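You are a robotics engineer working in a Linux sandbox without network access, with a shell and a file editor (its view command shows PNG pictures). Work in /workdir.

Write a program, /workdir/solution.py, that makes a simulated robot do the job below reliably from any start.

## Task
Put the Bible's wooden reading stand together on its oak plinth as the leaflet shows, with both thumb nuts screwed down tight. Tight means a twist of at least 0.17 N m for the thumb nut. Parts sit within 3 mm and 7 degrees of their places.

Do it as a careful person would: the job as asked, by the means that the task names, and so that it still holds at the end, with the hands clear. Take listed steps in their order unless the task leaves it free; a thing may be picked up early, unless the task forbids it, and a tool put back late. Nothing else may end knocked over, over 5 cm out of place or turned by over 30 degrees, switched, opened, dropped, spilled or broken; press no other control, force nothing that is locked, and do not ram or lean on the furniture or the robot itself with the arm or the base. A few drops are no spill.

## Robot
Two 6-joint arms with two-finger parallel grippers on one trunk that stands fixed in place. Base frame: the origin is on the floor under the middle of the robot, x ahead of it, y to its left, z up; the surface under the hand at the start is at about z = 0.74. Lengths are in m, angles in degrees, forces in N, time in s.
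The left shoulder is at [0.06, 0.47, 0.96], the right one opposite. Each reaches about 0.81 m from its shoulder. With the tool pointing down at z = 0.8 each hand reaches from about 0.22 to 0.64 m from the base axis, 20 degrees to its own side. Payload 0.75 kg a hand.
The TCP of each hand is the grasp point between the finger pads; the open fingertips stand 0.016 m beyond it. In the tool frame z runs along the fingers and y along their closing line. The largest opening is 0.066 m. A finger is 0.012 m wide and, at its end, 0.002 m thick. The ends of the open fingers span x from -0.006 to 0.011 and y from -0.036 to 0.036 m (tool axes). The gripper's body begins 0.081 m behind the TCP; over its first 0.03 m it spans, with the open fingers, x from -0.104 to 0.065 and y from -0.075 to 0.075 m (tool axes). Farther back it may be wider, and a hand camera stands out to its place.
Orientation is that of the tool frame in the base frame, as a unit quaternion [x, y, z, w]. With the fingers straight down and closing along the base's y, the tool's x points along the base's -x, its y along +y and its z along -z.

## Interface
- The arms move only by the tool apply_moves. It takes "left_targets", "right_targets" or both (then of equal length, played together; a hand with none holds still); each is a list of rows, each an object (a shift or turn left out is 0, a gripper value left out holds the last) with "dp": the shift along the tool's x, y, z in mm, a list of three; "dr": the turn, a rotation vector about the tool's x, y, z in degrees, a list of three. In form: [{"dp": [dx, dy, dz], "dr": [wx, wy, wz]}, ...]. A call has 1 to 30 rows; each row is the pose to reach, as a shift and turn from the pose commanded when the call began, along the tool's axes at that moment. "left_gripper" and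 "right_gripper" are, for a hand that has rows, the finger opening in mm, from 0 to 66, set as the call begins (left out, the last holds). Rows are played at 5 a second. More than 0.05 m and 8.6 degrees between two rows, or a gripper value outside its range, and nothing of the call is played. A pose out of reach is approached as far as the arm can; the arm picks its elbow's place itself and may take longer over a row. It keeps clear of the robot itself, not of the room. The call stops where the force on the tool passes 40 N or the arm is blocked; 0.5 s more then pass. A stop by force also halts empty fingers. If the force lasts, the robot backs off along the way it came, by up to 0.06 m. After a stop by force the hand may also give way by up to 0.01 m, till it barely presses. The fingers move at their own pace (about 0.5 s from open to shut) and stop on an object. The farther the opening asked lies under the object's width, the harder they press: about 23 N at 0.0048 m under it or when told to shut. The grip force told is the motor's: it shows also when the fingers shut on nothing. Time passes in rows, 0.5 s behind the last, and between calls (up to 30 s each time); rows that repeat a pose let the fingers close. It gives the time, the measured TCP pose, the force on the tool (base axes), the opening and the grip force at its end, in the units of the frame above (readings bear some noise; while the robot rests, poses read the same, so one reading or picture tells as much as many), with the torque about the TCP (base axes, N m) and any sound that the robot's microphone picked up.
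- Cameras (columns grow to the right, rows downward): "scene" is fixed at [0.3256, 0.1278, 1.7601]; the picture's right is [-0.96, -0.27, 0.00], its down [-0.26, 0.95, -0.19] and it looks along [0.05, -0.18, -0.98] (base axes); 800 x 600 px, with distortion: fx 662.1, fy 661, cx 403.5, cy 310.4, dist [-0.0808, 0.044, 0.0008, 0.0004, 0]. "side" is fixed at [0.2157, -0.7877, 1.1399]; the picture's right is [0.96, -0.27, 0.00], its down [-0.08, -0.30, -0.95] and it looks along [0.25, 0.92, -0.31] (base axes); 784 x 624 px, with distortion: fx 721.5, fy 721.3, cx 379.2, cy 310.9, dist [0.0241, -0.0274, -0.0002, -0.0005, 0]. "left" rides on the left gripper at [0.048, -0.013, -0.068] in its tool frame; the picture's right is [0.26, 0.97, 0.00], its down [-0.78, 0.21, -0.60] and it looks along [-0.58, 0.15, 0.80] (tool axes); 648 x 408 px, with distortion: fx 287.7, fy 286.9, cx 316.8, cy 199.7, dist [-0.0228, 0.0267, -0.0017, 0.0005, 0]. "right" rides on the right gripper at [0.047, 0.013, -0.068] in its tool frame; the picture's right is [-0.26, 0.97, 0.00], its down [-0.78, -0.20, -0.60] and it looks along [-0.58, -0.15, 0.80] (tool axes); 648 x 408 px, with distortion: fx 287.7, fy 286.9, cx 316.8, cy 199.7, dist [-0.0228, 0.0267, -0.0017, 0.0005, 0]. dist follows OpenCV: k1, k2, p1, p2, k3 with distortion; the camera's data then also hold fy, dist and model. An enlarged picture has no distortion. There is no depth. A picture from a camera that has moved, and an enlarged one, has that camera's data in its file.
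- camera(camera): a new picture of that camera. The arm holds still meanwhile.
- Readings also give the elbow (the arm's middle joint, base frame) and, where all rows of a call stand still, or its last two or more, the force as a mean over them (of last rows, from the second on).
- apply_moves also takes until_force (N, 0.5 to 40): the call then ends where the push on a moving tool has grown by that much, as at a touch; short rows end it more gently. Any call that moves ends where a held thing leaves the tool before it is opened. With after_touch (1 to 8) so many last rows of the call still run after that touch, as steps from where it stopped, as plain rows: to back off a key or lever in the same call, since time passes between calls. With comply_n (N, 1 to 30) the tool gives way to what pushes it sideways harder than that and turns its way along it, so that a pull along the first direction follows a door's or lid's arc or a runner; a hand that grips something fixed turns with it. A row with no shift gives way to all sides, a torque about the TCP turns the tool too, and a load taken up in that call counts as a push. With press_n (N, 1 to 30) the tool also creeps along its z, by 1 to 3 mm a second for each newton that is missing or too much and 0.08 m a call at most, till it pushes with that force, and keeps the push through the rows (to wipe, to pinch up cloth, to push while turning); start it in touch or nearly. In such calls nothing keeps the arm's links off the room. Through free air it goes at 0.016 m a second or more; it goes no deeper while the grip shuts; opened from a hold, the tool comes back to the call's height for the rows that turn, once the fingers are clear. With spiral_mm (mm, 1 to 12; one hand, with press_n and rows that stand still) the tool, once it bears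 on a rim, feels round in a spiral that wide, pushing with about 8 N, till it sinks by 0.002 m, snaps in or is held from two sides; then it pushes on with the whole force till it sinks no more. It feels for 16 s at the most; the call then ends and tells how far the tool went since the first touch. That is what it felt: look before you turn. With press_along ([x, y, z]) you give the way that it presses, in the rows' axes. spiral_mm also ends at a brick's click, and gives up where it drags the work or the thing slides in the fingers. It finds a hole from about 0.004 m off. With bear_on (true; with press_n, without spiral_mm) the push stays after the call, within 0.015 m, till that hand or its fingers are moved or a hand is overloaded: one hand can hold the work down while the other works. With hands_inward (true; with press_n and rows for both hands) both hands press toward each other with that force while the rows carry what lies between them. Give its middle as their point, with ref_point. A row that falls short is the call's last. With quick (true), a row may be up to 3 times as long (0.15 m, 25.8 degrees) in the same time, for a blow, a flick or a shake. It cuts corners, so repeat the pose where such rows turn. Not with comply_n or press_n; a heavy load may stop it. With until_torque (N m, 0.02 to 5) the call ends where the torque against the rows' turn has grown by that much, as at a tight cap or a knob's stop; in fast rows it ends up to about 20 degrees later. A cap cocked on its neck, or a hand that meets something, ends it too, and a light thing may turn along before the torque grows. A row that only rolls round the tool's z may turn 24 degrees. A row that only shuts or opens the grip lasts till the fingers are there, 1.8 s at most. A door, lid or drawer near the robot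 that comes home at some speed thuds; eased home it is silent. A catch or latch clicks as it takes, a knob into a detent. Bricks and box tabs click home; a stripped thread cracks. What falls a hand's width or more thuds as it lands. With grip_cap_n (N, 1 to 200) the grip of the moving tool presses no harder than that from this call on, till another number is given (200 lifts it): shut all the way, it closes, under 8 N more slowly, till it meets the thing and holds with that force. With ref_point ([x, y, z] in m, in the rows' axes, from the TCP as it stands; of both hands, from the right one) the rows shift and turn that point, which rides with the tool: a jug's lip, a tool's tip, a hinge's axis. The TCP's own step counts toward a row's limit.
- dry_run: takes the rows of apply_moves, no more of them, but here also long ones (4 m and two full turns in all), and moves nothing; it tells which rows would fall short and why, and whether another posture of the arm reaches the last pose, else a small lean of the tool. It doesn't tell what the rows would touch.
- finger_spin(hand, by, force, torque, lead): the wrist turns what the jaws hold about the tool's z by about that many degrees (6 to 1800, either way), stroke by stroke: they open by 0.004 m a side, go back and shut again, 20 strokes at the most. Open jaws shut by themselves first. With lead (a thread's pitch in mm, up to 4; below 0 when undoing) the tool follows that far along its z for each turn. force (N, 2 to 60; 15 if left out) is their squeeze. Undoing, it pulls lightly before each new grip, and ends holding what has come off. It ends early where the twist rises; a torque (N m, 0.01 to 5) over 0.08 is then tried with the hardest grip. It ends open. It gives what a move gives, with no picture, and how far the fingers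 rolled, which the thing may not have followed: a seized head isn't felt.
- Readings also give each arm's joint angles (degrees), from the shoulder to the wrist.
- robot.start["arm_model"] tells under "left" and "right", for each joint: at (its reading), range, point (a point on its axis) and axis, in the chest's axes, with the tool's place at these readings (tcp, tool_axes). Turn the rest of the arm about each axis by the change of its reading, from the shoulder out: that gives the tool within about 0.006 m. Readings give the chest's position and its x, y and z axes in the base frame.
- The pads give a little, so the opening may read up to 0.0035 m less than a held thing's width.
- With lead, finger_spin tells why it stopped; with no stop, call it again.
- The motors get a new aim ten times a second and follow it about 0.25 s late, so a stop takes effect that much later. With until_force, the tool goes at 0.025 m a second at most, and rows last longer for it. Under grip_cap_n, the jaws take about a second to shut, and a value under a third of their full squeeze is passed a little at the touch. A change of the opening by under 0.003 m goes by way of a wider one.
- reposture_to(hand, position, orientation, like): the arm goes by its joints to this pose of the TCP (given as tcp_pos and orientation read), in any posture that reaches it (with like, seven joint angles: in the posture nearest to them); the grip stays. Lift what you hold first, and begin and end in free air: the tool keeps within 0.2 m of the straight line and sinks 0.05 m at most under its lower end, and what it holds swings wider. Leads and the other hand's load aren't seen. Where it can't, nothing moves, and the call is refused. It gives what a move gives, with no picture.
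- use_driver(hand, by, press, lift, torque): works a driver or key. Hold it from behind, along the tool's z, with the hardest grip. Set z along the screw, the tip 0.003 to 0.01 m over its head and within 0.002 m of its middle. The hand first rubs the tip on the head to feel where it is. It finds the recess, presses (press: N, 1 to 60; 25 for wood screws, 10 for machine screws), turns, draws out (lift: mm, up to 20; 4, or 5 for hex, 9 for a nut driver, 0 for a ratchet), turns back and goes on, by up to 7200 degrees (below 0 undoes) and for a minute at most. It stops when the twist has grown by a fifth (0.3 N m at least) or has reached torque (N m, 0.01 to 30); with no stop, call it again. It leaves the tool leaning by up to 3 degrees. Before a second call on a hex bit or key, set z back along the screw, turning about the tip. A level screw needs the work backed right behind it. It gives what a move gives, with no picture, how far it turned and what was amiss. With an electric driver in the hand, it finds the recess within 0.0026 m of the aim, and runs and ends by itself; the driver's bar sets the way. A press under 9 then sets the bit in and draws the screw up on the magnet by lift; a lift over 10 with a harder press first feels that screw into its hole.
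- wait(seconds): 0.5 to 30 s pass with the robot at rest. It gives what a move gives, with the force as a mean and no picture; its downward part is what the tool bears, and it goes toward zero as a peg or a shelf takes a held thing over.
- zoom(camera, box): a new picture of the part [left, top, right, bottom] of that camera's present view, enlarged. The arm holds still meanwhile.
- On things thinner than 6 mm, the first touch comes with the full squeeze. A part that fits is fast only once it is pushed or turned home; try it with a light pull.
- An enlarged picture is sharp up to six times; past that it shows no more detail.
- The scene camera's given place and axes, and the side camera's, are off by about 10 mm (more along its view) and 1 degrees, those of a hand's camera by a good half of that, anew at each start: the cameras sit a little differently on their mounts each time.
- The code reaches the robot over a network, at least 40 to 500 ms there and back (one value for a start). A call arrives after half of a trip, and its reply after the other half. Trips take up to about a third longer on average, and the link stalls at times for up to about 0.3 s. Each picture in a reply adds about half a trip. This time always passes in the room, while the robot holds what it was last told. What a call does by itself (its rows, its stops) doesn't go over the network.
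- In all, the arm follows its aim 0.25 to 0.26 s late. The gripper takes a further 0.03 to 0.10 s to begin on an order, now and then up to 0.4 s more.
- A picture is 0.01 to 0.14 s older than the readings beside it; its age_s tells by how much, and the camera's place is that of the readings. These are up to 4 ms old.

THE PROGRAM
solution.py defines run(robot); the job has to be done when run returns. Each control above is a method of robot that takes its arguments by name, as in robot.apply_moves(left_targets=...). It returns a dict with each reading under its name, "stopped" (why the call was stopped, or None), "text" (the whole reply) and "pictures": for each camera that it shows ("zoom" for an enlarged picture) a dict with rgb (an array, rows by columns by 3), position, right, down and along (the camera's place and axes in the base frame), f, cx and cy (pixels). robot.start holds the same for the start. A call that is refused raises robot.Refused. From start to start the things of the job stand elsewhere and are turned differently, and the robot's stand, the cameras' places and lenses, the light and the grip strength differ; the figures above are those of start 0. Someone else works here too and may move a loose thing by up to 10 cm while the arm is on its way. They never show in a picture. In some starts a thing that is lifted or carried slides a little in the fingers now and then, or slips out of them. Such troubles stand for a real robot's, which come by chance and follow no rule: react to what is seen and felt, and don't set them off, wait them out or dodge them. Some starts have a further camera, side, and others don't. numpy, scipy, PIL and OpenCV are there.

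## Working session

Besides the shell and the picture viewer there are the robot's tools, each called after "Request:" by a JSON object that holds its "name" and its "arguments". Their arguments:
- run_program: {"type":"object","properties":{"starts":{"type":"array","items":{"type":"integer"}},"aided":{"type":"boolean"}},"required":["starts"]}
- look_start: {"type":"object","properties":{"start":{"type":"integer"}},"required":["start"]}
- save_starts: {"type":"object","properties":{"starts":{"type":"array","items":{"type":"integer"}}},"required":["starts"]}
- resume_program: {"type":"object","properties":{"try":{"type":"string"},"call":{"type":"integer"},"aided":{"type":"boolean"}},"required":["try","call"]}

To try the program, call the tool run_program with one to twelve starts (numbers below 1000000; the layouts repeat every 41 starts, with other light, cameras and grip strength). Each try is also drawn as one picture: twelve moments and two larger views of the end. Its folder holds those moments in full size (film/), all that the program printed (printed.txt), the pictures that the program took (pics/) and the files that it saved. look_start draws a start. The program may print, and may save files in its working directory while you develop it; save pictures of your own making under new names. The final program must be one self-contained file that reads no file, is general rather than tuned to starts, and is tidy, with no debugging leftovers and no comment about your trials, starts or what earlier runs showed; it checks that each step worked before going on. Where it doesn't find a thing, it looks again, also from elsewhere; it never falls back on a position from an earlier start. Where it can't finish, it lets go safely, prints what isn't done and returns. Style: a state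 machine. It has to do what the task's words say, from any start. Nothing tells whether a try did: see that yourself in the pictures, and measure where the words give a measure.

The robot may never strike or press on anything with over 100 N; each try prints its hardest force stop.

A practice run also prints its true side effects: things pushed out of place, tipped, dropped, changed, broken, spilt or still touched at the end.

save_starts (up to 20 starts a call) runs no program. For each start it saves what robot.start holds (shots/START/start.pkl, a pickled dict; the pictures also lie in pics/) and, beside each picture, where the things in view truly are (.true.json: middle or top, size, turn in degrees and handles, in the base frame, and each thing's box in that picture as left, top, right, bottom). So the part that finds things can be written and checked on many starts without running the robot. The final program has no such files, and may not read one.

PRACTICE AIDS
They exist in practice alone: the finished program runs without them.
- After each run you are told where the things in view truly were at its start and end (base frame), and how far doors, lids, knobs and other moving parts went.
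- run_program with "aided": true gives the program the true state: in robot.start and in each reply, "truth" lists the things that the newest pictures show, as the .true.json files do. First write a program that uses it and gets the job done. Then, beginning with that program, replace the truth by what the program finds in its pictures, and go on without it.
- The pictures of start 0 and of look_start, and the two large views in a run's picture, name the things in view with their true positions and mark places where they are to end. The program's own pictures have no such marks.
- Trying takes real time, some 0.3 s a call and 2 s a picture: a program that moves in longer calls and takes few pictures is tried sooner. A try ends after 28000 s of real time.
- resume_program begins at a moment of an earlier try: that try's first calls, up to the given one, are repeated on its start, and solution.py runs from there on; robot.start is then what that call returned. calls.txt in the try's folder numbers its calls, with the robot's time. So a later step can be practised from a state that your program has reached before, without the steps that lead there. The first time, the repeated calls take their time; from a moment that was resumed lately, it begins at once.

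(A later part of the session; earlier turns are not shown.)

Request:
{"name": "run_program", "arguments": {"starts": [62,63,64,65,66,67,68,69], "aided": true}}

```text
start 62: the program ran to its end; ended at 1790 s after 1135 calls; force stops 0; side effects: none; picture: runs/042_start62/film.png
truly, at the start (base frame, m): oak plinth middle [0.562, -0.265, 0.762], turned 94.0 degrees; notched side middle [0.591, 0.04, 0.816], turned -90.0 degrees; page peg middle [0.562, 0.105, 0.775], turned -90.0 degrees; notched side middle [0.591, -0.02, 0.816], turned -90.0 degrees; page peg middle [0.618, 0.105, 0.775], turned -90.0 degrees; round rail middle [0.534, 0.197, 0.748], turned -6.0 degrees; round rail middle [0.42, 0.045, 0.76], turned -90.0 degrees; round rail middle [0.324, -0.04, 0.748], turned 82.0 degrees; ledge bar middle [0.437, -0.237, 0.747], turned -89.0 degrees; thumb nut middle [0.374, -0.246, 0.747], turned -87.0 degrees; thumb nut middle [0.312, -0.337, 0.747], turned -151.0 degrees; bread table middle [0.39, 0.46, 0.758], turned -94.0 degrees; tabernacle base middle [0.545, 0.487, 0.749], turned -90.0 degrees; lampstand middle [0.39, 0.39, 0.767], turned -84.0 degrees; basin foot middle [0.39, 0.325, 0.754], turned -90.0 degrees; rail cradle middle [0.42, 0.045, 0.75], turned -90.0 degrees
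truly, at the end (base frame, m): oak plinth middle [0.47, -0.338, 0.762], turned 92.0 degrees; notched side middle [0.447, -0.254, 0.817], turned 92.0 degrees; page peg middle [0.529, -0.378, 0.79], turned -171.0 degrees; notched side middle [0.452, -0.424, 0.817], turned 92.0 degrees; page peg middle [0.527, -0.294, 0.79], turned -148.0 degrees; round rail middle [0.411, -0.339, 0.863], turned -88.0 degrees; round rail middle [0.445, -0.34, 0.829], turned 92.0 degrees; round rail middle [0.479, -0.338, 0.795], turned 92.0 degrees; ledge bar middle [0.528, -0.336, 0.766], turned 91.0 degrees; thumb nut middle [0.525, -0.234, 0.78], turned 134.0 degrees; thumb nut middle [0.531, -0.438, 0.78], turned 2.0 degrees; bread table middle [0.39, 0.46, 0.758], turned -94.0 degrees; lampstand middle [0.39, 0.39, 0.767], turned -84.0 degrees; tabernacle base middle [0.545, 0.487, 0.749], turned -90.0 degrees; basin foot middle [0.39, 0.325, 0.754], turned -90.0 degrees; flask cap middle [0.615, -0.565, 0.748], turned 90.0 degrees
#227 insert: Trouble: the ledge bar does not go into its place
#300 insert: Trouble: the ledge bar has slid in the fingers
#336 insert: Trouble: the right camera does not show the plinth where it should be
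#464 insert: Trouble: the ledge bar does not go into its place
The thumb nut is tight at 0.39 N m.
The thumb nut is tight at 0.32 N m.
#695 hand_over: Trouble: the left camera does not show the notched side where it should be
#711 hand_over: Trouble: the left camera does not show the notched side where it should be
#727 hand_over: Trouble: the left camera does not show the notched side where it should be
#895 insert: Trouble: the round rail has slid in the fingers
The reading stand is together.

start 63: the program ran to its end; ended at 1080 s after 674 calls; force stops 0; side effects: none; picture: runs/042_start63/film.png
truly, at the start (base frame, m): oak plinth middle [0.521, -0.132, 0.762], turned -100.0 degrees; notched side middle [0.562, 0.145, 0.816], turned -99.0 degrees; page peg middle [0.544, 0.214, 0.775], turned -99.0 degrees; notched side middle [0.553, 0.086, 0.816], turned -99.0 degrees; page peg middle [0.599, 0.205, 0.775], turned -99.0 degrees; round rail middle [0.332, 0.188, 0.76], turned -95.0 degrees; round rail middle [0.38, 0.184, 0.76], turned -95.0 degrees; round rail middle [0.428, 0.18, 0.76], turned -95.0 degrees; ledge bar middle [0.36, -0.064, 0.747], turned -77.0 degrees; thumb nut middle [0.282, -0.007, 0.747], turned -26.0 degrees; thumb nut middle [0.457, 0.036, 0.747], turned -77.0 degrees; rail cradle middle [0.38, 0.184, 0.75], turned -95.0 degrees; pillar middle [0.454, 0.359, 0.786], turned -90.0 degrees; wash basin middle [0.377, 0.359, 0.757], turned -90.0 degrees; pillar middle [0.498, 0.359, 0.786], turned -90.0 degrees; basin rest middle [0.377, 0.359, 0.747], turned -90.0 degrees
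truly, at the end (base frame, m): oak plinth middle [0.406, -0.203, 0.762], turned -102.0 degrees; notched side middle [0.409, -0.291, 0.817], turned -101.0 degrees; page peg middle [0.358, -0.15, 0.79], turned 170.0 degrees; notched side middle [0.443, -0.124, 0.817], turned -101.0 degrees; page peg middle [0.341, -0.232, 0.79], turned -12.0 degrees; round rail middle [0.464, -0.215, 0.863], turned -102.0 degrees; round rail middle [0.431, -0.208, 0.829], turned -102.0 degrees; round rail middle [0.397, -0.201, 0.795], turned -102.0 degrees; ledge bar middle [0.349, -0.191, 0.766], turned -102.0 degrees; thumb nut middle [0.37, -0.092, 0.78], turned -122.0 degrees; thumb nut middle [0.328, -0.291, 0.78], turned 68.0 degrees; bread table middle [0.34, 0.56, 0.758], turned -94.0 degrees; lampstand middle [0.34, 0.49, 0.767], turned -84.0 degrees; basin foot middle [0.34, 0.425, 0.754], turned -90.0 degrees; tabernacle base middle [0.495, 0.587, 0.749], turned -90.0 degrees; bronze altar middle [0.303, 0.359, 0.758], turned -97.0 degrees
The thumb nut is tight at 0.32 N m.
The thumb nut is tight at 0.34 N m.
The reading stand is together.

start 64: the program ran to its end; ended at 1159 s after 745 calls; force stops 0; side effects: none; picture: runs/042_start64/film.png
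truly, at the start (base frame, m): oak plinth middle [0.544, -0.109, 0.762], turned 82.0 degrees; notched side middle [0.518, 0.15, 0.816], turned -93.0 degrees; page peg middle [0.492, 0.216, 0.775], turned -93.0 degrees; notched side middle [0.515, 0.09, 0.816], turned -93.0 degrees; page peg middle [0.548, 0.213, 0.775], turned -93.0 degrees; round rail middle [0.29, 0.141, 0.76], turned -80.0 degrees; round rail middle [0.337, 0.149, 0.76], turned -80.0 degrees; round rail middle [0.384, 0.157, 0.76], turned -80.0 degrees; ledge bar middle [0.386, -0.181, 0.747], turned -87.0 degrees; thumb nut middle [0.326, -0.232, 0.747], turned 139.0 degrees; thumb nut middle [0.29, -0.055, 0.747], turned 38.0 degrees; rail cradle middle [0.337, 0.149, 0.75], turned -80.0 degrees; pillar middle [0.454, 0.359, 0.786], turned -90.0 degrees; wash basin middle [0.377, 0.359, 0.757], turned -90.0 degrees; bronze altar middle [0.303, 0.359, 0.758], turned -97.0 degrees; parts block middle [0.517, 0.155, 0.749], turned -93.0 degrees
truly, at the end (base frame, m): oak plinth middle [0.396, -0.223, 0.762], turned 80.0 degrees; notched side middle [0.39, -0.135, 0.817], turned 80.0 degrees; page peg middle [0.446, -0.274, 0.79], turned 140.0 degrees; notched side middle [0.36, -0.302, 0.817], turned 80.0 degrees; page peg middle [0.46, -0.191, 0.79], turned 169.0 degrees; round rail middle [0.337, -0.211, 0.863], turned 80.0 degrees; round rail middle [0.37, -0.218, 0.829], turned 80.0 degrees; round rail middle [0.403, -0.223, 0.795], turned 80.0 degrees; ledge bar middle [0.453, -0.232, 0.766], turned -100.0 degrees; thumb nut middle [0.435, -0.333, 0.78], turned -139.0 degrees; thumb nut middle [0.471, -0.132, 0.78], turned -87.0 degrees; bread table middle [0.34, 0.56, 0.758], turned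 -94.0 degrees; lampstand middle [0.34, 0.49, 0.767], turned -84.0 degrees; basin foot middle [0.34, 0.425, 0.754], turned -90.0 degrees; tabernacle base middle [0.495, 0.587, 0.749], turned -90.0 degrees; wash basin middle [0.377, 0.359, 0.757], turned -90.0 degrees
The thumb nut is tight at 0.32 N m.
The thumb nut is tight at 0.27 N m.
#383 insert: Trouble: the notched side has slid in the fingers
The reading stand is together.

start 65: the program ran to its end; ended at 1424 s after 752 calls; force stops 0; side effects: none; picture: runs/042_start65/film.png
truly, at the start (base frame, m): oak plinth middle [0.598, -0.106, 0.762], turned -88.0 degrees; notched side middle [0.596, 0.161, 0.816], turned -96.0 degrees; page peg middle [0.574, 0.228, 0.775], turned -96.0 degrees; notched side middle [0.589, 0.101, 0.816], turned -96.0 degrees; page peg middle [0.63, 0.222, 0.775], turned -96.0 degrees; round rail middle [0.34, 0.195, 0.748], turned -114.0 degrees; round rail middle [0.433, 0.157, 0.76], turned -98.0 degrees; round rail middle [0.48, 0.15, 0.76], turned -98.0 degrees; ledge bar middle [0.439, -0.147, 0.747], turned -93.0 degrees; thumb nut middle [0.422, 0.014, 0.747], turned 97.0 degrees; thumb nut middle [0.378, -0.228, 0.747], turned -150.0 degrees; bread table middle [0.39, 0.56, 0.758], turned -94.0 degrees; lampstand middle [0.39, 0.49, 0.767], turned -84.0 degrees; tabernacle base middle [0.545, 0.587, 0.749], turned -90.0 degrees; basin foot middle [0.39, 0.425, 0.754], turned -90.0 degrees; bronze altar middle [0.353, 0.359, 0.758], turned -97.0 degrees
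truly, at the end (base frame, m): oak plinth middle [0.429, -0.246, 0.762], turned -89.0 degrees; notched side middle [0.451, -0.331, 0.817], turned -89.0 degrees; page peg middle [0.372, -0.204, 0.79], turned 3.0 degrees; notched side middle [0.449, -0.161, 0.817], turned -89.0 degrees; page peg middle [0.373, -0.288, 0.79], turned 151.0 degrees; round rail middle [0.488, -0.245, 0.863], turned 91.0 degrees; round rail middle [0.454, -0.245, 0.829], turned 91.0 degrees; round rail middle [0.421, -0.245, 0.795], turned 91.0 degrees; ledge bar middle [0.372, -0.246, 0.766], turned 91.0 degrees; thumb nut middle [0.37, -0.145, 0.78], turned -75.0 degrees; thumb nut middle [0.373, -0.349, 0.78], turned -34.0 degrees; bread table middle [0.39, 0.56, 0.758], turned -94.0 degrees; lampstand middle [0.39, 0.49, 0.767], turned -84.0 degrees; basin foot middle [0.39, 0.425, 0.754], turned -90.0 degrees; bronze altar middle [0.353, 0.359, 0.758], turned -97.0 degrees; wash basin middle [0.427, 0.359, 0.757], turned -90.0 degrees
#71 lay_down: Trouble: the thumb nut has left the right hand
The thumb nut is tight at 0.33 N m.
The thumb nut is tight at 0.33 N m.
The reading stand is together.

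start 66: the program ran to its end; ended at 1287 s after 663 calls; force stops 0; side effects: none; picture: runs/042_start66/film.png
truly, at the start (base frame, m): oak plinth middle [0.576, -0.179, 0.762], turned -80.0 degrees; notched side middle [0.565, 0.075, 0.816], turned -89.0 degrees; page peg middle [0.535, 0.14, 0.775], turned -89.0 degrees; notched side middle [0.566, 0.015, 0.816], turned -89.0 degrees; page peg middle [0.591, 0.141, 0.775], turned -89.0 degrees; round rail middle [0.303, 0.155, 0.748], turned 89.0 degrees; round rail middle [0.406, 0.088, 0.76], turned -83.0 degrees; round rail middle [0.453, 0.093, 0.76], turned -83.0 degrees; ledge bar middle [0.399, -0.224, 0.747], turned -97.0 degrees; thumb nut middle [0.331, -0.23, 0.747], turned 63.0 degrees; thumb nut middle [0.301, -0.122, 0.747], turned -98.0 degrees; rail cradle middle [0.406, 0.088, 0.75], turned -83.0 degrees; tin lid middle [0.615, -0.44, 0.749], turned 90.0 degrees; bronze altar middle [0.353, 0.309, 0.758], turned -97.0 degrees; wash basin middle [0.427, 0.309, 0.757], turned -90.0 degrees; basin rest middle [0.427, 0.309, 0.747], turned -90.0 degrees
truly, at the end (base frame, m): oak plinth middle [0.466, -0.274, 0.762], turned -82.0 degrees; notched side middle [0.476, -0.187, 0.817], turned -82.0 degrees; page peg middle [0.404, -0.24, 0.79], turned -97.0 degrees; notched side middle [0.498, -0.356, 0.817], turned -82.0 degrees; page peg middle [0.415, -0.323, 0.79], turned 68.0 degrees; round rail middle [0.525, -0.265, 0.863], turned -82.0 degrees; round rail middle [0.459, -0.275, 0.795], turned 98.0 degrees; round rail middle [0.492, -0.271, 0.829], turned 98.0 degrees; ledge bar middle [0.409, -0.282, 0.766], turned -83.0 degrees; thumb nut middle [0.395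, -0.181, 0.78], turned -14.0 degrees; thumb nut middle [0.422, -0.383, 0.78], turned -74.0 degrees; bread table middle [0.39, 0.51, 0.758], turned -94.0 degrees; lampstand middle [0.39, 0.44, 0.767], turned -84.0 degrees; basin foot middle [0.39, 0.375, 0.754], turned -90.0 degrees; tabernacle base middle [0.545, 0.537, 0.749], turned -90.0 degrees; bronze altar middle [0.353, 0.309, 0.758], turned -97.0 degrees
The thumb nut is tight at 0.34 N m.
The thumb nut is tight at 0.38 N m.
The reading stand is together.

start 67: the program ran to its end; ended at 1092 s after 703 calls; force stops 0; side effects: none; picture: runs/042_start67/film.png
truly, at the start (base frame, m): oak plinth middle [0.515, -0.11, 0.762], turned -90.0 degrees; notched side middle [0.541, 0.14, 0.816], turned -90.0 degrees; page peg middle [0.512, 0.205, 0.775], turned -90.0 degrees; notched side middle [0.541, 0.08, 0.816], turned -90.0 degrees; page peg middle [0.568, 0.205, 0.775], turned -90.0 degrees; round rail middle [0.322, 0.145, 0.76], turned -90.0 degrees; round rail middle [0.275, -0.012, 0.748], turned -95.0 degrees; round rail middle [0.513, 0.282, 0.748], turned 177.0 degrees; ledge bar middle [0.387, -0.095, 0.747], turned 85.0 degrees; thumb nut middle [0.303, -0.065, 0.747], turned 90.0 degrees; thumb nut middle [0.264, -0.222, 0.747], turned 153.0 degrees; bread table middle [0.34, 0.56, 0.758], turned -94.0 degrees; tabernacle base middle [0.495, 0.587, 0.749], turned -90.0 degrees; lampstand middle [0.34, 0.49, 0.767], turned -84.0 degrees; basin foot middle [0.34, 0.425, 0.754], turned -90.0 degrees; tin lid middle [0.565, -0.39, 0.749], turned 90.0 degrees
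truly, at the end (base frame, m): oak plinth middle [0.395, -0.223, 0.762], turned -93.0 degrees; notched side middle [0.413, -0.309, 0.817], turned -93.0 degrees; page peg middle [0.34, -0.178, 0.79], turned 153.0 degrees; notched side middle [0.42, -0.139, 0.817], turned -92.0 degrees; page peg middle [0.337, -0.262, 0.79], turned 118.0 degrees; round rail middle [0.422, -0.223, 0.829], turned 88.0 degrees; round rail middle [0.388, -0.223, 0.795], turned 87.0 degrees; round rail middle [0.456, -0.226, 0.863], turned -92.0 degrees; ledge bar middle [0.338, -0.22, 0.766], turned -93.0 degrees; thumb nut middle [0.333, -0.322, 0.78], turned 121.0 degrees; thumb nut middle [0.342, -0.119, 0.78], turned -24.0 degrees; bread table middle [0.34, 0.56, 0.758], turned -94.0 degrees; lampstand middle [0.34, 0.49, 0.767], turned -84.0 degrees; basin foot middle [0.34, 0.425, 0.754], turned -90.0 degrees; tabernacle base middle [0.495, 0.587, 0.749], turned -90.0 degrees; bronze altar middle [0.303, 0.359, 0.758], turned -97.0 degrees
The thumb nut is tight at 0.29 N m.
The thumb nut is tight at 0.25 N m.
#402 insert: Trouble: the notched side has slid in the fingers
The reading stand is together.

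start 68: the program ran to its end; ended at 1811 s after 734 calls; force stops 0; side effects: none; picture: runs/042_start68/film.png
truly, at the start (base frame, m): oak plinth middle [0.608, -0.165, 0.762], turned -89.0 degrees; notched side middle [0.605, 0.123, 0.816], turned -67.0 degrees; page peg middle [0.554, 0.172, 0.775], turned -67.0 degrees; notched side middle [0.628, 0.068, 0.816], turned -67.0 degrees; page peg middle [0.605, 0.194, 0.775], turned -67.0 degrees; round rail middle [0.312, -0.01, 0.748], turned -87.0 degrees; round rail middle [0.386, 0.124, 0.76], turned -84.0 degrees; round rail middle [0.434, 0.129, 0.76], turned -84.0 degrees; ledge bar middle [0.446, -0.229, 0.747], turned -94.0 degrees; thumb nut middle [0.359, -0.229, 0.747], turned -125.0 degrees; thumb nut middle [0.4, -0.074, 0.747], turned 162.0 degrees; rail cradle middle [0.386, 0.124, 0.75], turned -84.0 degrees; bronze altar middle [0.353, 0.309, 0.758], turned -97.0 degrees; wash basin middle [0.427, 0.309, 0.757], turned -90.0 degrees; basin rest middle [0.427, 0.309, 0.747], turned -90.0 degrees; pillar middle [0.504, 0.309, 0.786], turned -90.0 degrees
truly, at the end (base frame, m): oak plinth middle [0.608, -0.165, 0.762], turned -89.0 degrees; notched side middle [0.605, 0.123, 0.816], turned -67.0 degrees; page peg middle [0.554, 0.172, 0.775], turned -67.0 degrees; notched side middle [0.628, 0.068, 0.816], turned -67.0 degrees; page peg middle [0.605, 0.194, 0.775], turned -67.0 degrees; round rail middle [0.312, -0.01, 0.748], turned -87.0 degrees; round rail middle [0.386, 0.124, 0.76], turned -84.0 degrees; round rail middle [0.434, 0.129, 0.76], turned -84.0 degrees; ledge bar middle [0.434, -0.479, 0.747], turned 180.0 degrees; thumb nut middle [0.428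, -0.364, 0.753], turned -176.0 degrees; thumb nut middle [0.4, -0.074, 0.747], turned 162.0 degrees; tin lid middle [0.615, -0.44, 0.749], turned 90.0 degrees; flask cap middle [0.615, -0.515, 0.748], turned 90.0 degrees; bread table middle [0.39, 0.51, 0.758], turned -94.0 degrees; bread tin middle [0.705, -0.44, 0.755], turned -90.0 degrees; lampstand middle [0.39, 0.44, 0.767], turned -84.0 degrees
#70 lay_down: Trouble: the thumb nut has left the right hand
HALT == #734 1810s/1751s route nu

start 69: the program ran to its end; ended at 1402 s after 723 calls; force stops 0; side effects: none; picture: runs/042_start69/film.png
truly, at the start (base frame, m): oak plinth middle [0.514, -0.024, 0.762], turned -90.0 degrees; notched side middle [0.552, 0.227, 0.816], turned -70.0 degrees; page peg middle [0.503, 0.279, 0.775], turned -70.0 degrees; notched side middle [0.572, 0.171, 0.816], turned -70.0 degrees; page peg middle [0.556, 0.297, 0.775], turned -70.0 degrees; round rail middle [0.308, 0.213, 0.76], turned -88.0 degrees; round rail middle [0.354, 0.272, 0.76], turned -88.0 degrees; round rail middle [0.402, 0.274, 0.76], turned -88.0 degrees; ledge bar middle [0.368, -0.011, 0.747], turned -83.0 degrees; thumb nut middle [0.261, 0.019, 0.747], turned 142.0 degrees; thumb nut middle [0.296, -0.098, 0.747], turned -9.0 degrees; rail cradle middle [0.354, 0.272, 0.75], turned -88.0 degrees; parts block middle [0.55, 0.231, 0.749], turned -70.0 degrees; bronze altar middle [0.303, 0.459, 0.758], turned -97.0 degrees; wash basin middle [0.377, 0.459, 0.757], turned -90.0 degrees; pillar middle [0.454, 0.459, 0.786], turned -90.0 degrees
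truly, at the end (base frame, m): oak plinth middle [0.36, -0.183, 0.762], turned -94.0 degrees; notched side middle [0.375, -0.27, 0.817], turned -94.0 degrees; page peg middle [0.305, -0.137, 0.79], turned -46.0 degrees; notched side middle [0.387, -0.1, 0.817], turned -94.0 degrees; page peg middle [0.3, -0.221, 0.79], turned -149.0 degrees; round rail middle [0.419, -0.187, 0.863], turned -94.0 degrees; round rail middle [0.352, -0.182, 0.795], turned -94.0 degrees; round rail middle [0.386, -0.186, 0.829], turned -94.0 degrees; ledge bar middle [0.303, -0.179, 0.766], turned 86.0 degrees; thumb nut middle [0.309, -0.078, 0.78], turned 52.0 degrees; thumb nut middle [0.296, -0.281, 0.78], turned -46.0 degrees; lampstand middle [0.34, 0.59, 0.767], turned -84.0 degrees; basin foot middle [0.34, 0.525, 0.754], turned -90.0 degrees; bread table middle [0.34, 0.66, 0.758], turned -94.0 degrees; wash basin middle [0.377, 0.459, 0.757], turned -90.0 degrees; pillar middle [0.454, 0.459, 0.786], turned -90.0 degrees
The thumb nut is tight at 0.31 N m.
The thumb nut is tight at 0.37 N m.
#552 pick: Trouble: the left camera does not show the round rail where it should be
The reading stand is together.
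```

```bash
cd /workdir; wc -l src/*; ls dev | head -80
```

```text
   107 src/a_geom.py
   116 src/b_shape.py
   311 src/c_parts.py
   331 src/d_fit.py
   214 src/e_arm.py
   250 src/f_world.py
   330 src/g_find.py
   290 src/h_plan.py
   270 src/i_moves.py
   340 src/j_job.py
  2559 total
__pycache__
aid.py
aid_old.py
batch.py
build.sh
ck.py
drop.py
dv.py
ed.py
exp1.py
exp10.py
exp2.py
exp3.py
exp4.py
exp5.py
exp6.py
exp7.py
exp8.py
exp9.py
fallback_033.py
go.sh
kin0.py
lay.py
lg.sh
lib.py
m.py
mot0.py
pfit.py
plot.py
py
rep.py
rl.py
shapes.py
sk.py
sum.sh
t1.py
t10.py
t11.py
t12.py
t13.py
t14.py
t15.py
t16.py
t17.py
t18.py
t19.py
t2.py
t20.py
t21.py
t22.py
t23.py
t24.py
t25.py
t3.py
t4.py
t5.py
t6.py
t7.py
t8.py
t9.py
tv.py
```

```bash
cd /workdir; cat src/j_job.py
```

```text
# ------------------------------------------------------- the state machine

TRIES = 7
# Where the hands look from (side, x, y): always at the start, and also when something is missing.
LOOKOUTS = [(1, 0.36, 0.2), (1, 0.36, 0.52), (-1, 0.36, -0.15), (-1, 0.3, -0.42)]
MORE_LOOKOUTS = [(-1, 0.23, -0.12), (1, 0.23, 0.15), (1, 0.47, 0.2), (-1, 0.47, -0.2), (-1, 0.23, -0.35)]
ON_STUD = ((0.5, 0.5, 3), (1, 1, 0))
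LET_GO = ((1.3, 1.3, 1.3), (1.5, 1.5, 1.5))
SEATED = ((0.6, 0.6, 0.6), (0.6, 0.6, 0.4))


class Job:
    """Each state is a method that does one thing and gives the next state."""

    def __init__(self, robot):
        self.world = World(robot)
        self.hands = Hands(self.world)
        self.seated, self.last_places = {}, {}
        self.step = self.part = self.goal = self.plan = self.spot = self.way = None
        self.keep_free = np.zeros(MAP_SIZE, bool)
        self.troubles = self.picks = self.unblockings = self.inspections = 0
        self.reason = None

    def run(self, state):
        while state:
            try:
                state = state()
            except (Trouble, self.world.robot.Refused) as trouble:
                print("Trouble:", trouble)
                self.troubles, self.reason = self.troubles + 1, trouble
                state = [*[self.recover] * TRIES, self.give_up, self.withdraw, self.report][self.troubles]

    @property
    def plinth(self):
        if self.world.missing(plinth_kind):
            raise Trouble("the plinth is not to be found")
        return self.world.all(plinth_kind)[0]

    def wake(self):
        for arm in self.world.arms:
            arm.follow([arm.joints_for(raised(arm.pose, max(0, 1.03 - arm.pose[2, 3]))), arm.joints_for(arm.rest)])
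        return self.survey

    def survey(self):
        world = self.world
        Finder(world, world.scene_view()).take_stock()
        anchors = world.all(plinth_kind) + world.all(block_kind)
        if anchors:
            world.calibrate_scene(anchors)
        views = [(world.scene, world.hiding())] + [self.look_out(*place) for place in LOOKOUTS]
        views += [self.look_out(*place) for place in MORE_LOOKOUTS if any(map(world.missing, NEEDED))]
        for view, hiding in views:
            world.clutter.carve(view, world.things, hiding)
        return self.make_way

    def look_out(self, side, x, y):
        """Looks for what is missing with a hand's camera."""
        arm = self.world.left if side > 0 else self.world.right
        view, hiding = self.look_from(arm, frame(DOWN, (x, y, 1.0)))
        Finder(self.world, view, arm).take_stock()
        return view, hiding

    def look_round(self, point):
        """Looks at a point from each side within reach."""
        tools = [flat_pose(*point[:2], 0.99, yaw * DEG) @ frame(DOWN, (-0.14, 0, 0))
                 for yaw in (-90, -45, 0, 45, 90, 180)]
        return [self.look_from(arm, tool) for arm in self.world.arms for tool in tools if strain(arm, tool) < 1]

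    def look_from(self, arm, tool):
        """Gives the view of a hand's camera from a pose, and what hid things in it."""
        world = self.world
        self.hands.retire(world.other(arm))
        self.hands.travel(arm, tool)
        if arm.mat is None and not world.calibrate(arm):
            print(f"The {arm.name} camera's place on its mount is taken as built.")
        for radius in (70, 24):
            world.look(arm, radius=radius)
        return world.view, world.hiding(arm)

    def make_way(self):
        """Plans the plinth's way into reach, and has the loose parts that lie on it moved aside."""
        world = self.world
        if stretch(world.right, self.plinth.pose) < 0.555:
            self.keep_free = footprint(self.plinth.points(), 0.03)
            return self.choose
        self.way = self.way or way_of_plinth(world)
        if not self.way:
            raise Trouble("there is no free way for the plinth")
        self.keep_free, self.goal = self.way[2], None
        in_way = [thing for thing in world.things if thing.kind not in HOLDERS and (
            thing.held or (thing.carrier is None and self.keep_free[cells(thing.points())].any()))]
        self.part = max(in_way, default=None, key=lambda thing: (
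            thing.held, len(first_holds(world, thing)) > 0, thing.pose[0, 3]))
        return self.route if self.part else self.slide

    def slide(self):
        self.hands.retire(self.world.left)
        way, self.way = self.way, None
        self.hands.slide(self.plinth, *way[:2])
        self.progress()
        return self.make_way

    def choose(self):
        """Takes the leaflet's next step and the part for it."""
        self.step = next((k for k in range(len(STEPS)) if k not in self.seated), None)
        if self.step is None:
            return self.inspect
        kind, seat = STEPS[self.step]
        parts = [thing for thing in self.world.all(kind) if thing not in self.seated.values()]
        there = next((thing for thing in parts if not thing.held and min(
            misfit(thing, self.plinth.pose @ place) for each, place in plinth_kind.seats
            if each is kind and apart(place, seat)[0] < 0.01) < 1.3), None)
        held = next((thing for thing in self.world.things if thing.held), None)
        if held and (there or held.kind is not kind or self.troubles == 3):
            self.part, self.goal = held, None
        elif not parts:
            self.world.decoys.clear()
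            raise Trouble(f"the {kind.name} is not to be found")
        elif there:
            self.part = there
            there.attach(self.plinth, ON_STUD if kind is nut_kind else SEATED)
            return self.screw if kind is nut_kind else self.check
        else:
            self.goal = raised(seat, NUT_TRAVEL) if kind is nut_kind else seat
            self.part = held or min(parts, key=self.effort)
        return self.route

    def effort(self, part):
        """What ranks the parts for a step: one that lies on the plinth comes first."""
        beside = not footprint(self.plinth.points(), CELL)[cells(part.points())].any()
        distance = apart(part.pose, self.plinth.pose @ self.goal)[0]
        return beside, least_cost(first_holds(self.world, part)) + 10 * distance

    def route(self):
        """Decides what is next for the part: into a hand, into the other, onto the table or into its seat."""
        world, part = self.world, self.part
        starts = first_holds(world, part)
        if not starts:
            return self.unblock
        plan = spot = None
        if self.goal is not None:
            upright = part.kind is ledge_kind or (part.kind is nut_kind and part.pose[2, 2] > 0.3)
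            plan = Router(world, part, self.plinth.pose @ self.goal).plan(starts, 0 if upright else 2)
        if not plan and part.held and self.plan and self.plan.hold.grasp is part.carrier.grasp:
            plan, spot = self.plan, self.spot
        if not plan:
            plan, spot = resting_place(world, part, starts, self.keep_free)
        if not plan and not part.held:
            return self.unblock
        if not plan:
            raise Trouble(f"there is no way on for the {part.kind.name}")
        self.plan, self.spot = plan, spot
        if not part.held:
            return self.approach
        return self.hand_over if self.plan.taker else self.insert if self.spot is None else self.lay_down

    def unblock(self):
        """Has a loose part that bars the way to this one laid aside, or sizes up what else stands round it."""
        world, part = self.world, self.part
        around = footprint(part.points(), 0.04)
        loose = [thing for thing in world.things if thing.kind in (ledge_kind, nut_kind, rail_kind)
                 and thing not in (part, *self.seated.values()) and around[cells(thing.points())].any()]
        loose.sort(key=lambda thing: least_cost(first_holds(world, part, [thing])))
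        freed = next((thing for thing in loose if first_holds(world, thing)
                      and least_cost(first_holds(world, part, [thing])) < least_cost(first_holds(world, part))), None)
        self.unblockings += 1
        if freed and self.unblockings <= 3:
            self.part, self.goal, self.keep_free = freed, None, self.keep_free | around
        elif not part.sized_up:
            part.sized_up = True
            for view, hiding in self.look_round(part.pose[:3, 3]):
                world.clutter.carve(view, world.things, hiding)
        else:
            raise Trouble(f"no hand can get at the {part.kind.name}")
        return self.route

    def approach(self):
        world, part, arm = self.world, self.part, self.plan.hold.arm
        planned = part.pose
        self.hands.retire(world.other(arm))
        self.hands.approach(part, self.plan.hold)
        distance, angle = apart(planned, part.pose)
        return self.pick if distance < 8 * MM and angle < 8 * DEG else self.route

    def pick(self):
        self.picks += 1
        if self.picks > 3 * TRIES:
            raise Trouble(f"the {self.part.kind.name} gets no nearer to its place")
        self.hands.pick(self.part, self.plan.hold)
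        return self.route

    def hand_over(self):
        self.hands.hand_over(self.part, self.plan.pose, self.plan.taker)
        return self.route

    def lay_down(self):
        self.hands.lay_down(self.part, self.spot @ self.plan.pose)
        return self.make_way

    def insert(self):
        part, arm = self.part, self.part.carrier
        self.hands.insert(part, self.plinth, self.goal @ self.plan.pose)
        part.attach(self.plinth, ON_STUD if part.kind is nut_kind else LET_GO)
        part.local = self.goal @ self.plan.pose
        if part.kind is nut_kind:
            self.hands.ease(arm)
            arm.grip(0.036)
            arm.grasp = None
            return self.screw
        self.hands.let_go(arm)
        self.hands.see(arm, part, above=True)
        return self.check

    def screw(self):
        world, nut = self.world, self.part
        tool = frame(DOWN, nut.pose[:3, 3] + nut_kind.grasps[0].pose[:3, 3])
        arm = min(world.arms, key=lambda arm: length(arm.shoulder - tool[:3, 3]))
        if length(arm.pose[:3, 3] - tool[:3, 3]) > 0.01 or arm.pose[2, 2] > -np.cos(5 * DEG):
            self.hands.retire(world.other(arm))
            self.hands.travel(arm, raised(tool, 0.03), 0.04)
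            self.hands.see(arm, nut)
            self.hands.move(arm, frame(DOWN, nut.pose[:3, 3] + nut_kind.grasps[0].pose[:3, 3]), 0.3)
        twist = self.hands.screw(arm, nut, STEPS[self.step][1])
        self.hands.see(arm, nut)
        if twist < TIGHT:
            raise Trouble(f"the thumb nut takes a twist of only {twist:.2f} N m")
        print(f"The thumb nut is tight at {twist:.2f} N m.")
        return self.check

    def check(self):
        part, seat = self.part, STEPS[self.step][1]
        if misfit(part, self.plinth.pose @ seat) > 1.3:
            raise Trouble(f"the {part.kind.name} does not sit in its place")
        part.freedom, self.seated[self.step] = SEATED, part
        self.progress()
        return self.choose

    def progress(self):
        self.troubles = self.picks = self.unblockings = 0

    def inspect(self):
        """Takes the hands away and looks at the whole stand from above."""
        self.hands.clear_away()
        self.world.scene_view()
        self.world.look(None, self.plinth)
        gone = next(filter(self.is_gone, self.seated.values()), None)
        if gone and self.inspections < 3:
            self.inspections += 1
            raise Trouble(f"the {gone.kind.name} has left its place")
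        self.seated = {k: part for k, part in self.seated.items() if not self.is_gone(part)}
        return self.report

    def is_gone(self, part):
        """Whether the last look has shown that a part is not where it was."""
        if part not in self.seated.values():
            return part.seen > 12 and not part.shown
        screwed = part.kind in (ledge_kind, nut_kind) and 1 in self.seated
        return not screwed and part.seen > 12 and (part.support < 0.33 or part.colour < 0.25)

    def recover(self):
        """Lets go of all but a part that is still in the hand, and gets the hands clear."""
        world, self.plan = self.world, None
        askew = self.part and self.part.shown
        fallen = next((thing for thing in world.things if thing.held and thing.carrier.opening < 3 * MM), None)
        if fallen:
            self.lose(fallen)
            world.ground = world.clutter.floor
        for arm in sorted(world.arms, key=lambda arm: world.load(arm) is not None):
            if arm.grasp and not world.load(arm):
                self.hands.let_go(arm)
            self.hands.retire(arm)
            if world.load(arm):
                world.find_in_hand(arm, world.hand_view(arm))
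        part = self.part
        if part and not (part.held or part in self.seated.values() or (part.carrier and askew)):
            self.lose(part)
            world.decoys += [part] * (part.kind is nut_kind and not part.proved)
        empty = not any(thing.held for thing in world.things)
        return self.trace if empty and (fallen or self.troubles > 1) else self.search

    def lose(self, part):
        self.last_places[part.kind] = np.r_[part.points().mean(0)[:2], TABLE + 0.04]
        self.world.forget(part)

    def trace(self):
        """Looks from all sides for parts that have fallen or been knocked, round where they were last."""
        world = self.world
        for kind, place in self.last_places.items():
            if kind in (side_kind, rail_kind, peg_kind) and world.missing(kind):
                views = self.look_round(place)
                self.hands.clear_away()
                views += [(view, world.hiding()) for view in [world.close_view(place, 0.17)] if view]
                pose = Tracer(world, kind, place, views).find() if views else None
                if pose is not None:
                    world.add(kind, pose).freedom = footing(kind, pose)
        return self.search

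    def search(self):
        """Checks each thing's place from above, and finds those that are gone, if need be by the hands' cameras."""
        world = self.world
        finder = Finder(world, world.scene_view())
        for thing in [thing for thing in world.things if thing.carrier is None]:
            if not world.look(None, thing) and thing.seen > 12 and thing.kind in HOLDERS and finder.follow(thing):
                self.way = None
                world.look(None, thing)
            for each in [thing] + world.riders(thing):
                if self.is_gone(each) and each.kind not in HOLDERS:
                    self.lose(each)
        finder.take_stock()
        for side, x, y in LOOKOUTS + MORE_LOOKOUTS:
            if any(map(world.missing, NEEDED)) and not world.load(world.left if side > 0 else world.right):
                self.look_out(side, x, y)
        self.seated = {k: part for k, part in self.seated.items() if part in world.things}
        return self.make_way

    def give_up(self):
        """Lays down what is still held, and takes the hands away."""
        self.recover()
        for arm in self.world.arms:
            part = self.world.load(arm)
            if part:
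                plan, spot = resting_place(self.world, part, first_holds(self.world, part), np.zeros(MAP_SIZE, bool))
                if plan:
                    self.hands.lay_down(part, spot @ plan.pose)
        return self.withdraw

    def withdraw(self):
        self.hands.clear_away()
        return self.report

    def report(self):
        undone = [STEPS[k][0].name for k in range(len(STEPS)) if k not in self.seated]
        print(f"Not done: {', '.join(undone)} ({self.reason})." if undone else "The reading stand is together.")


def run(robot):
    job = Job(robot)
    job.run(job.wake)
```

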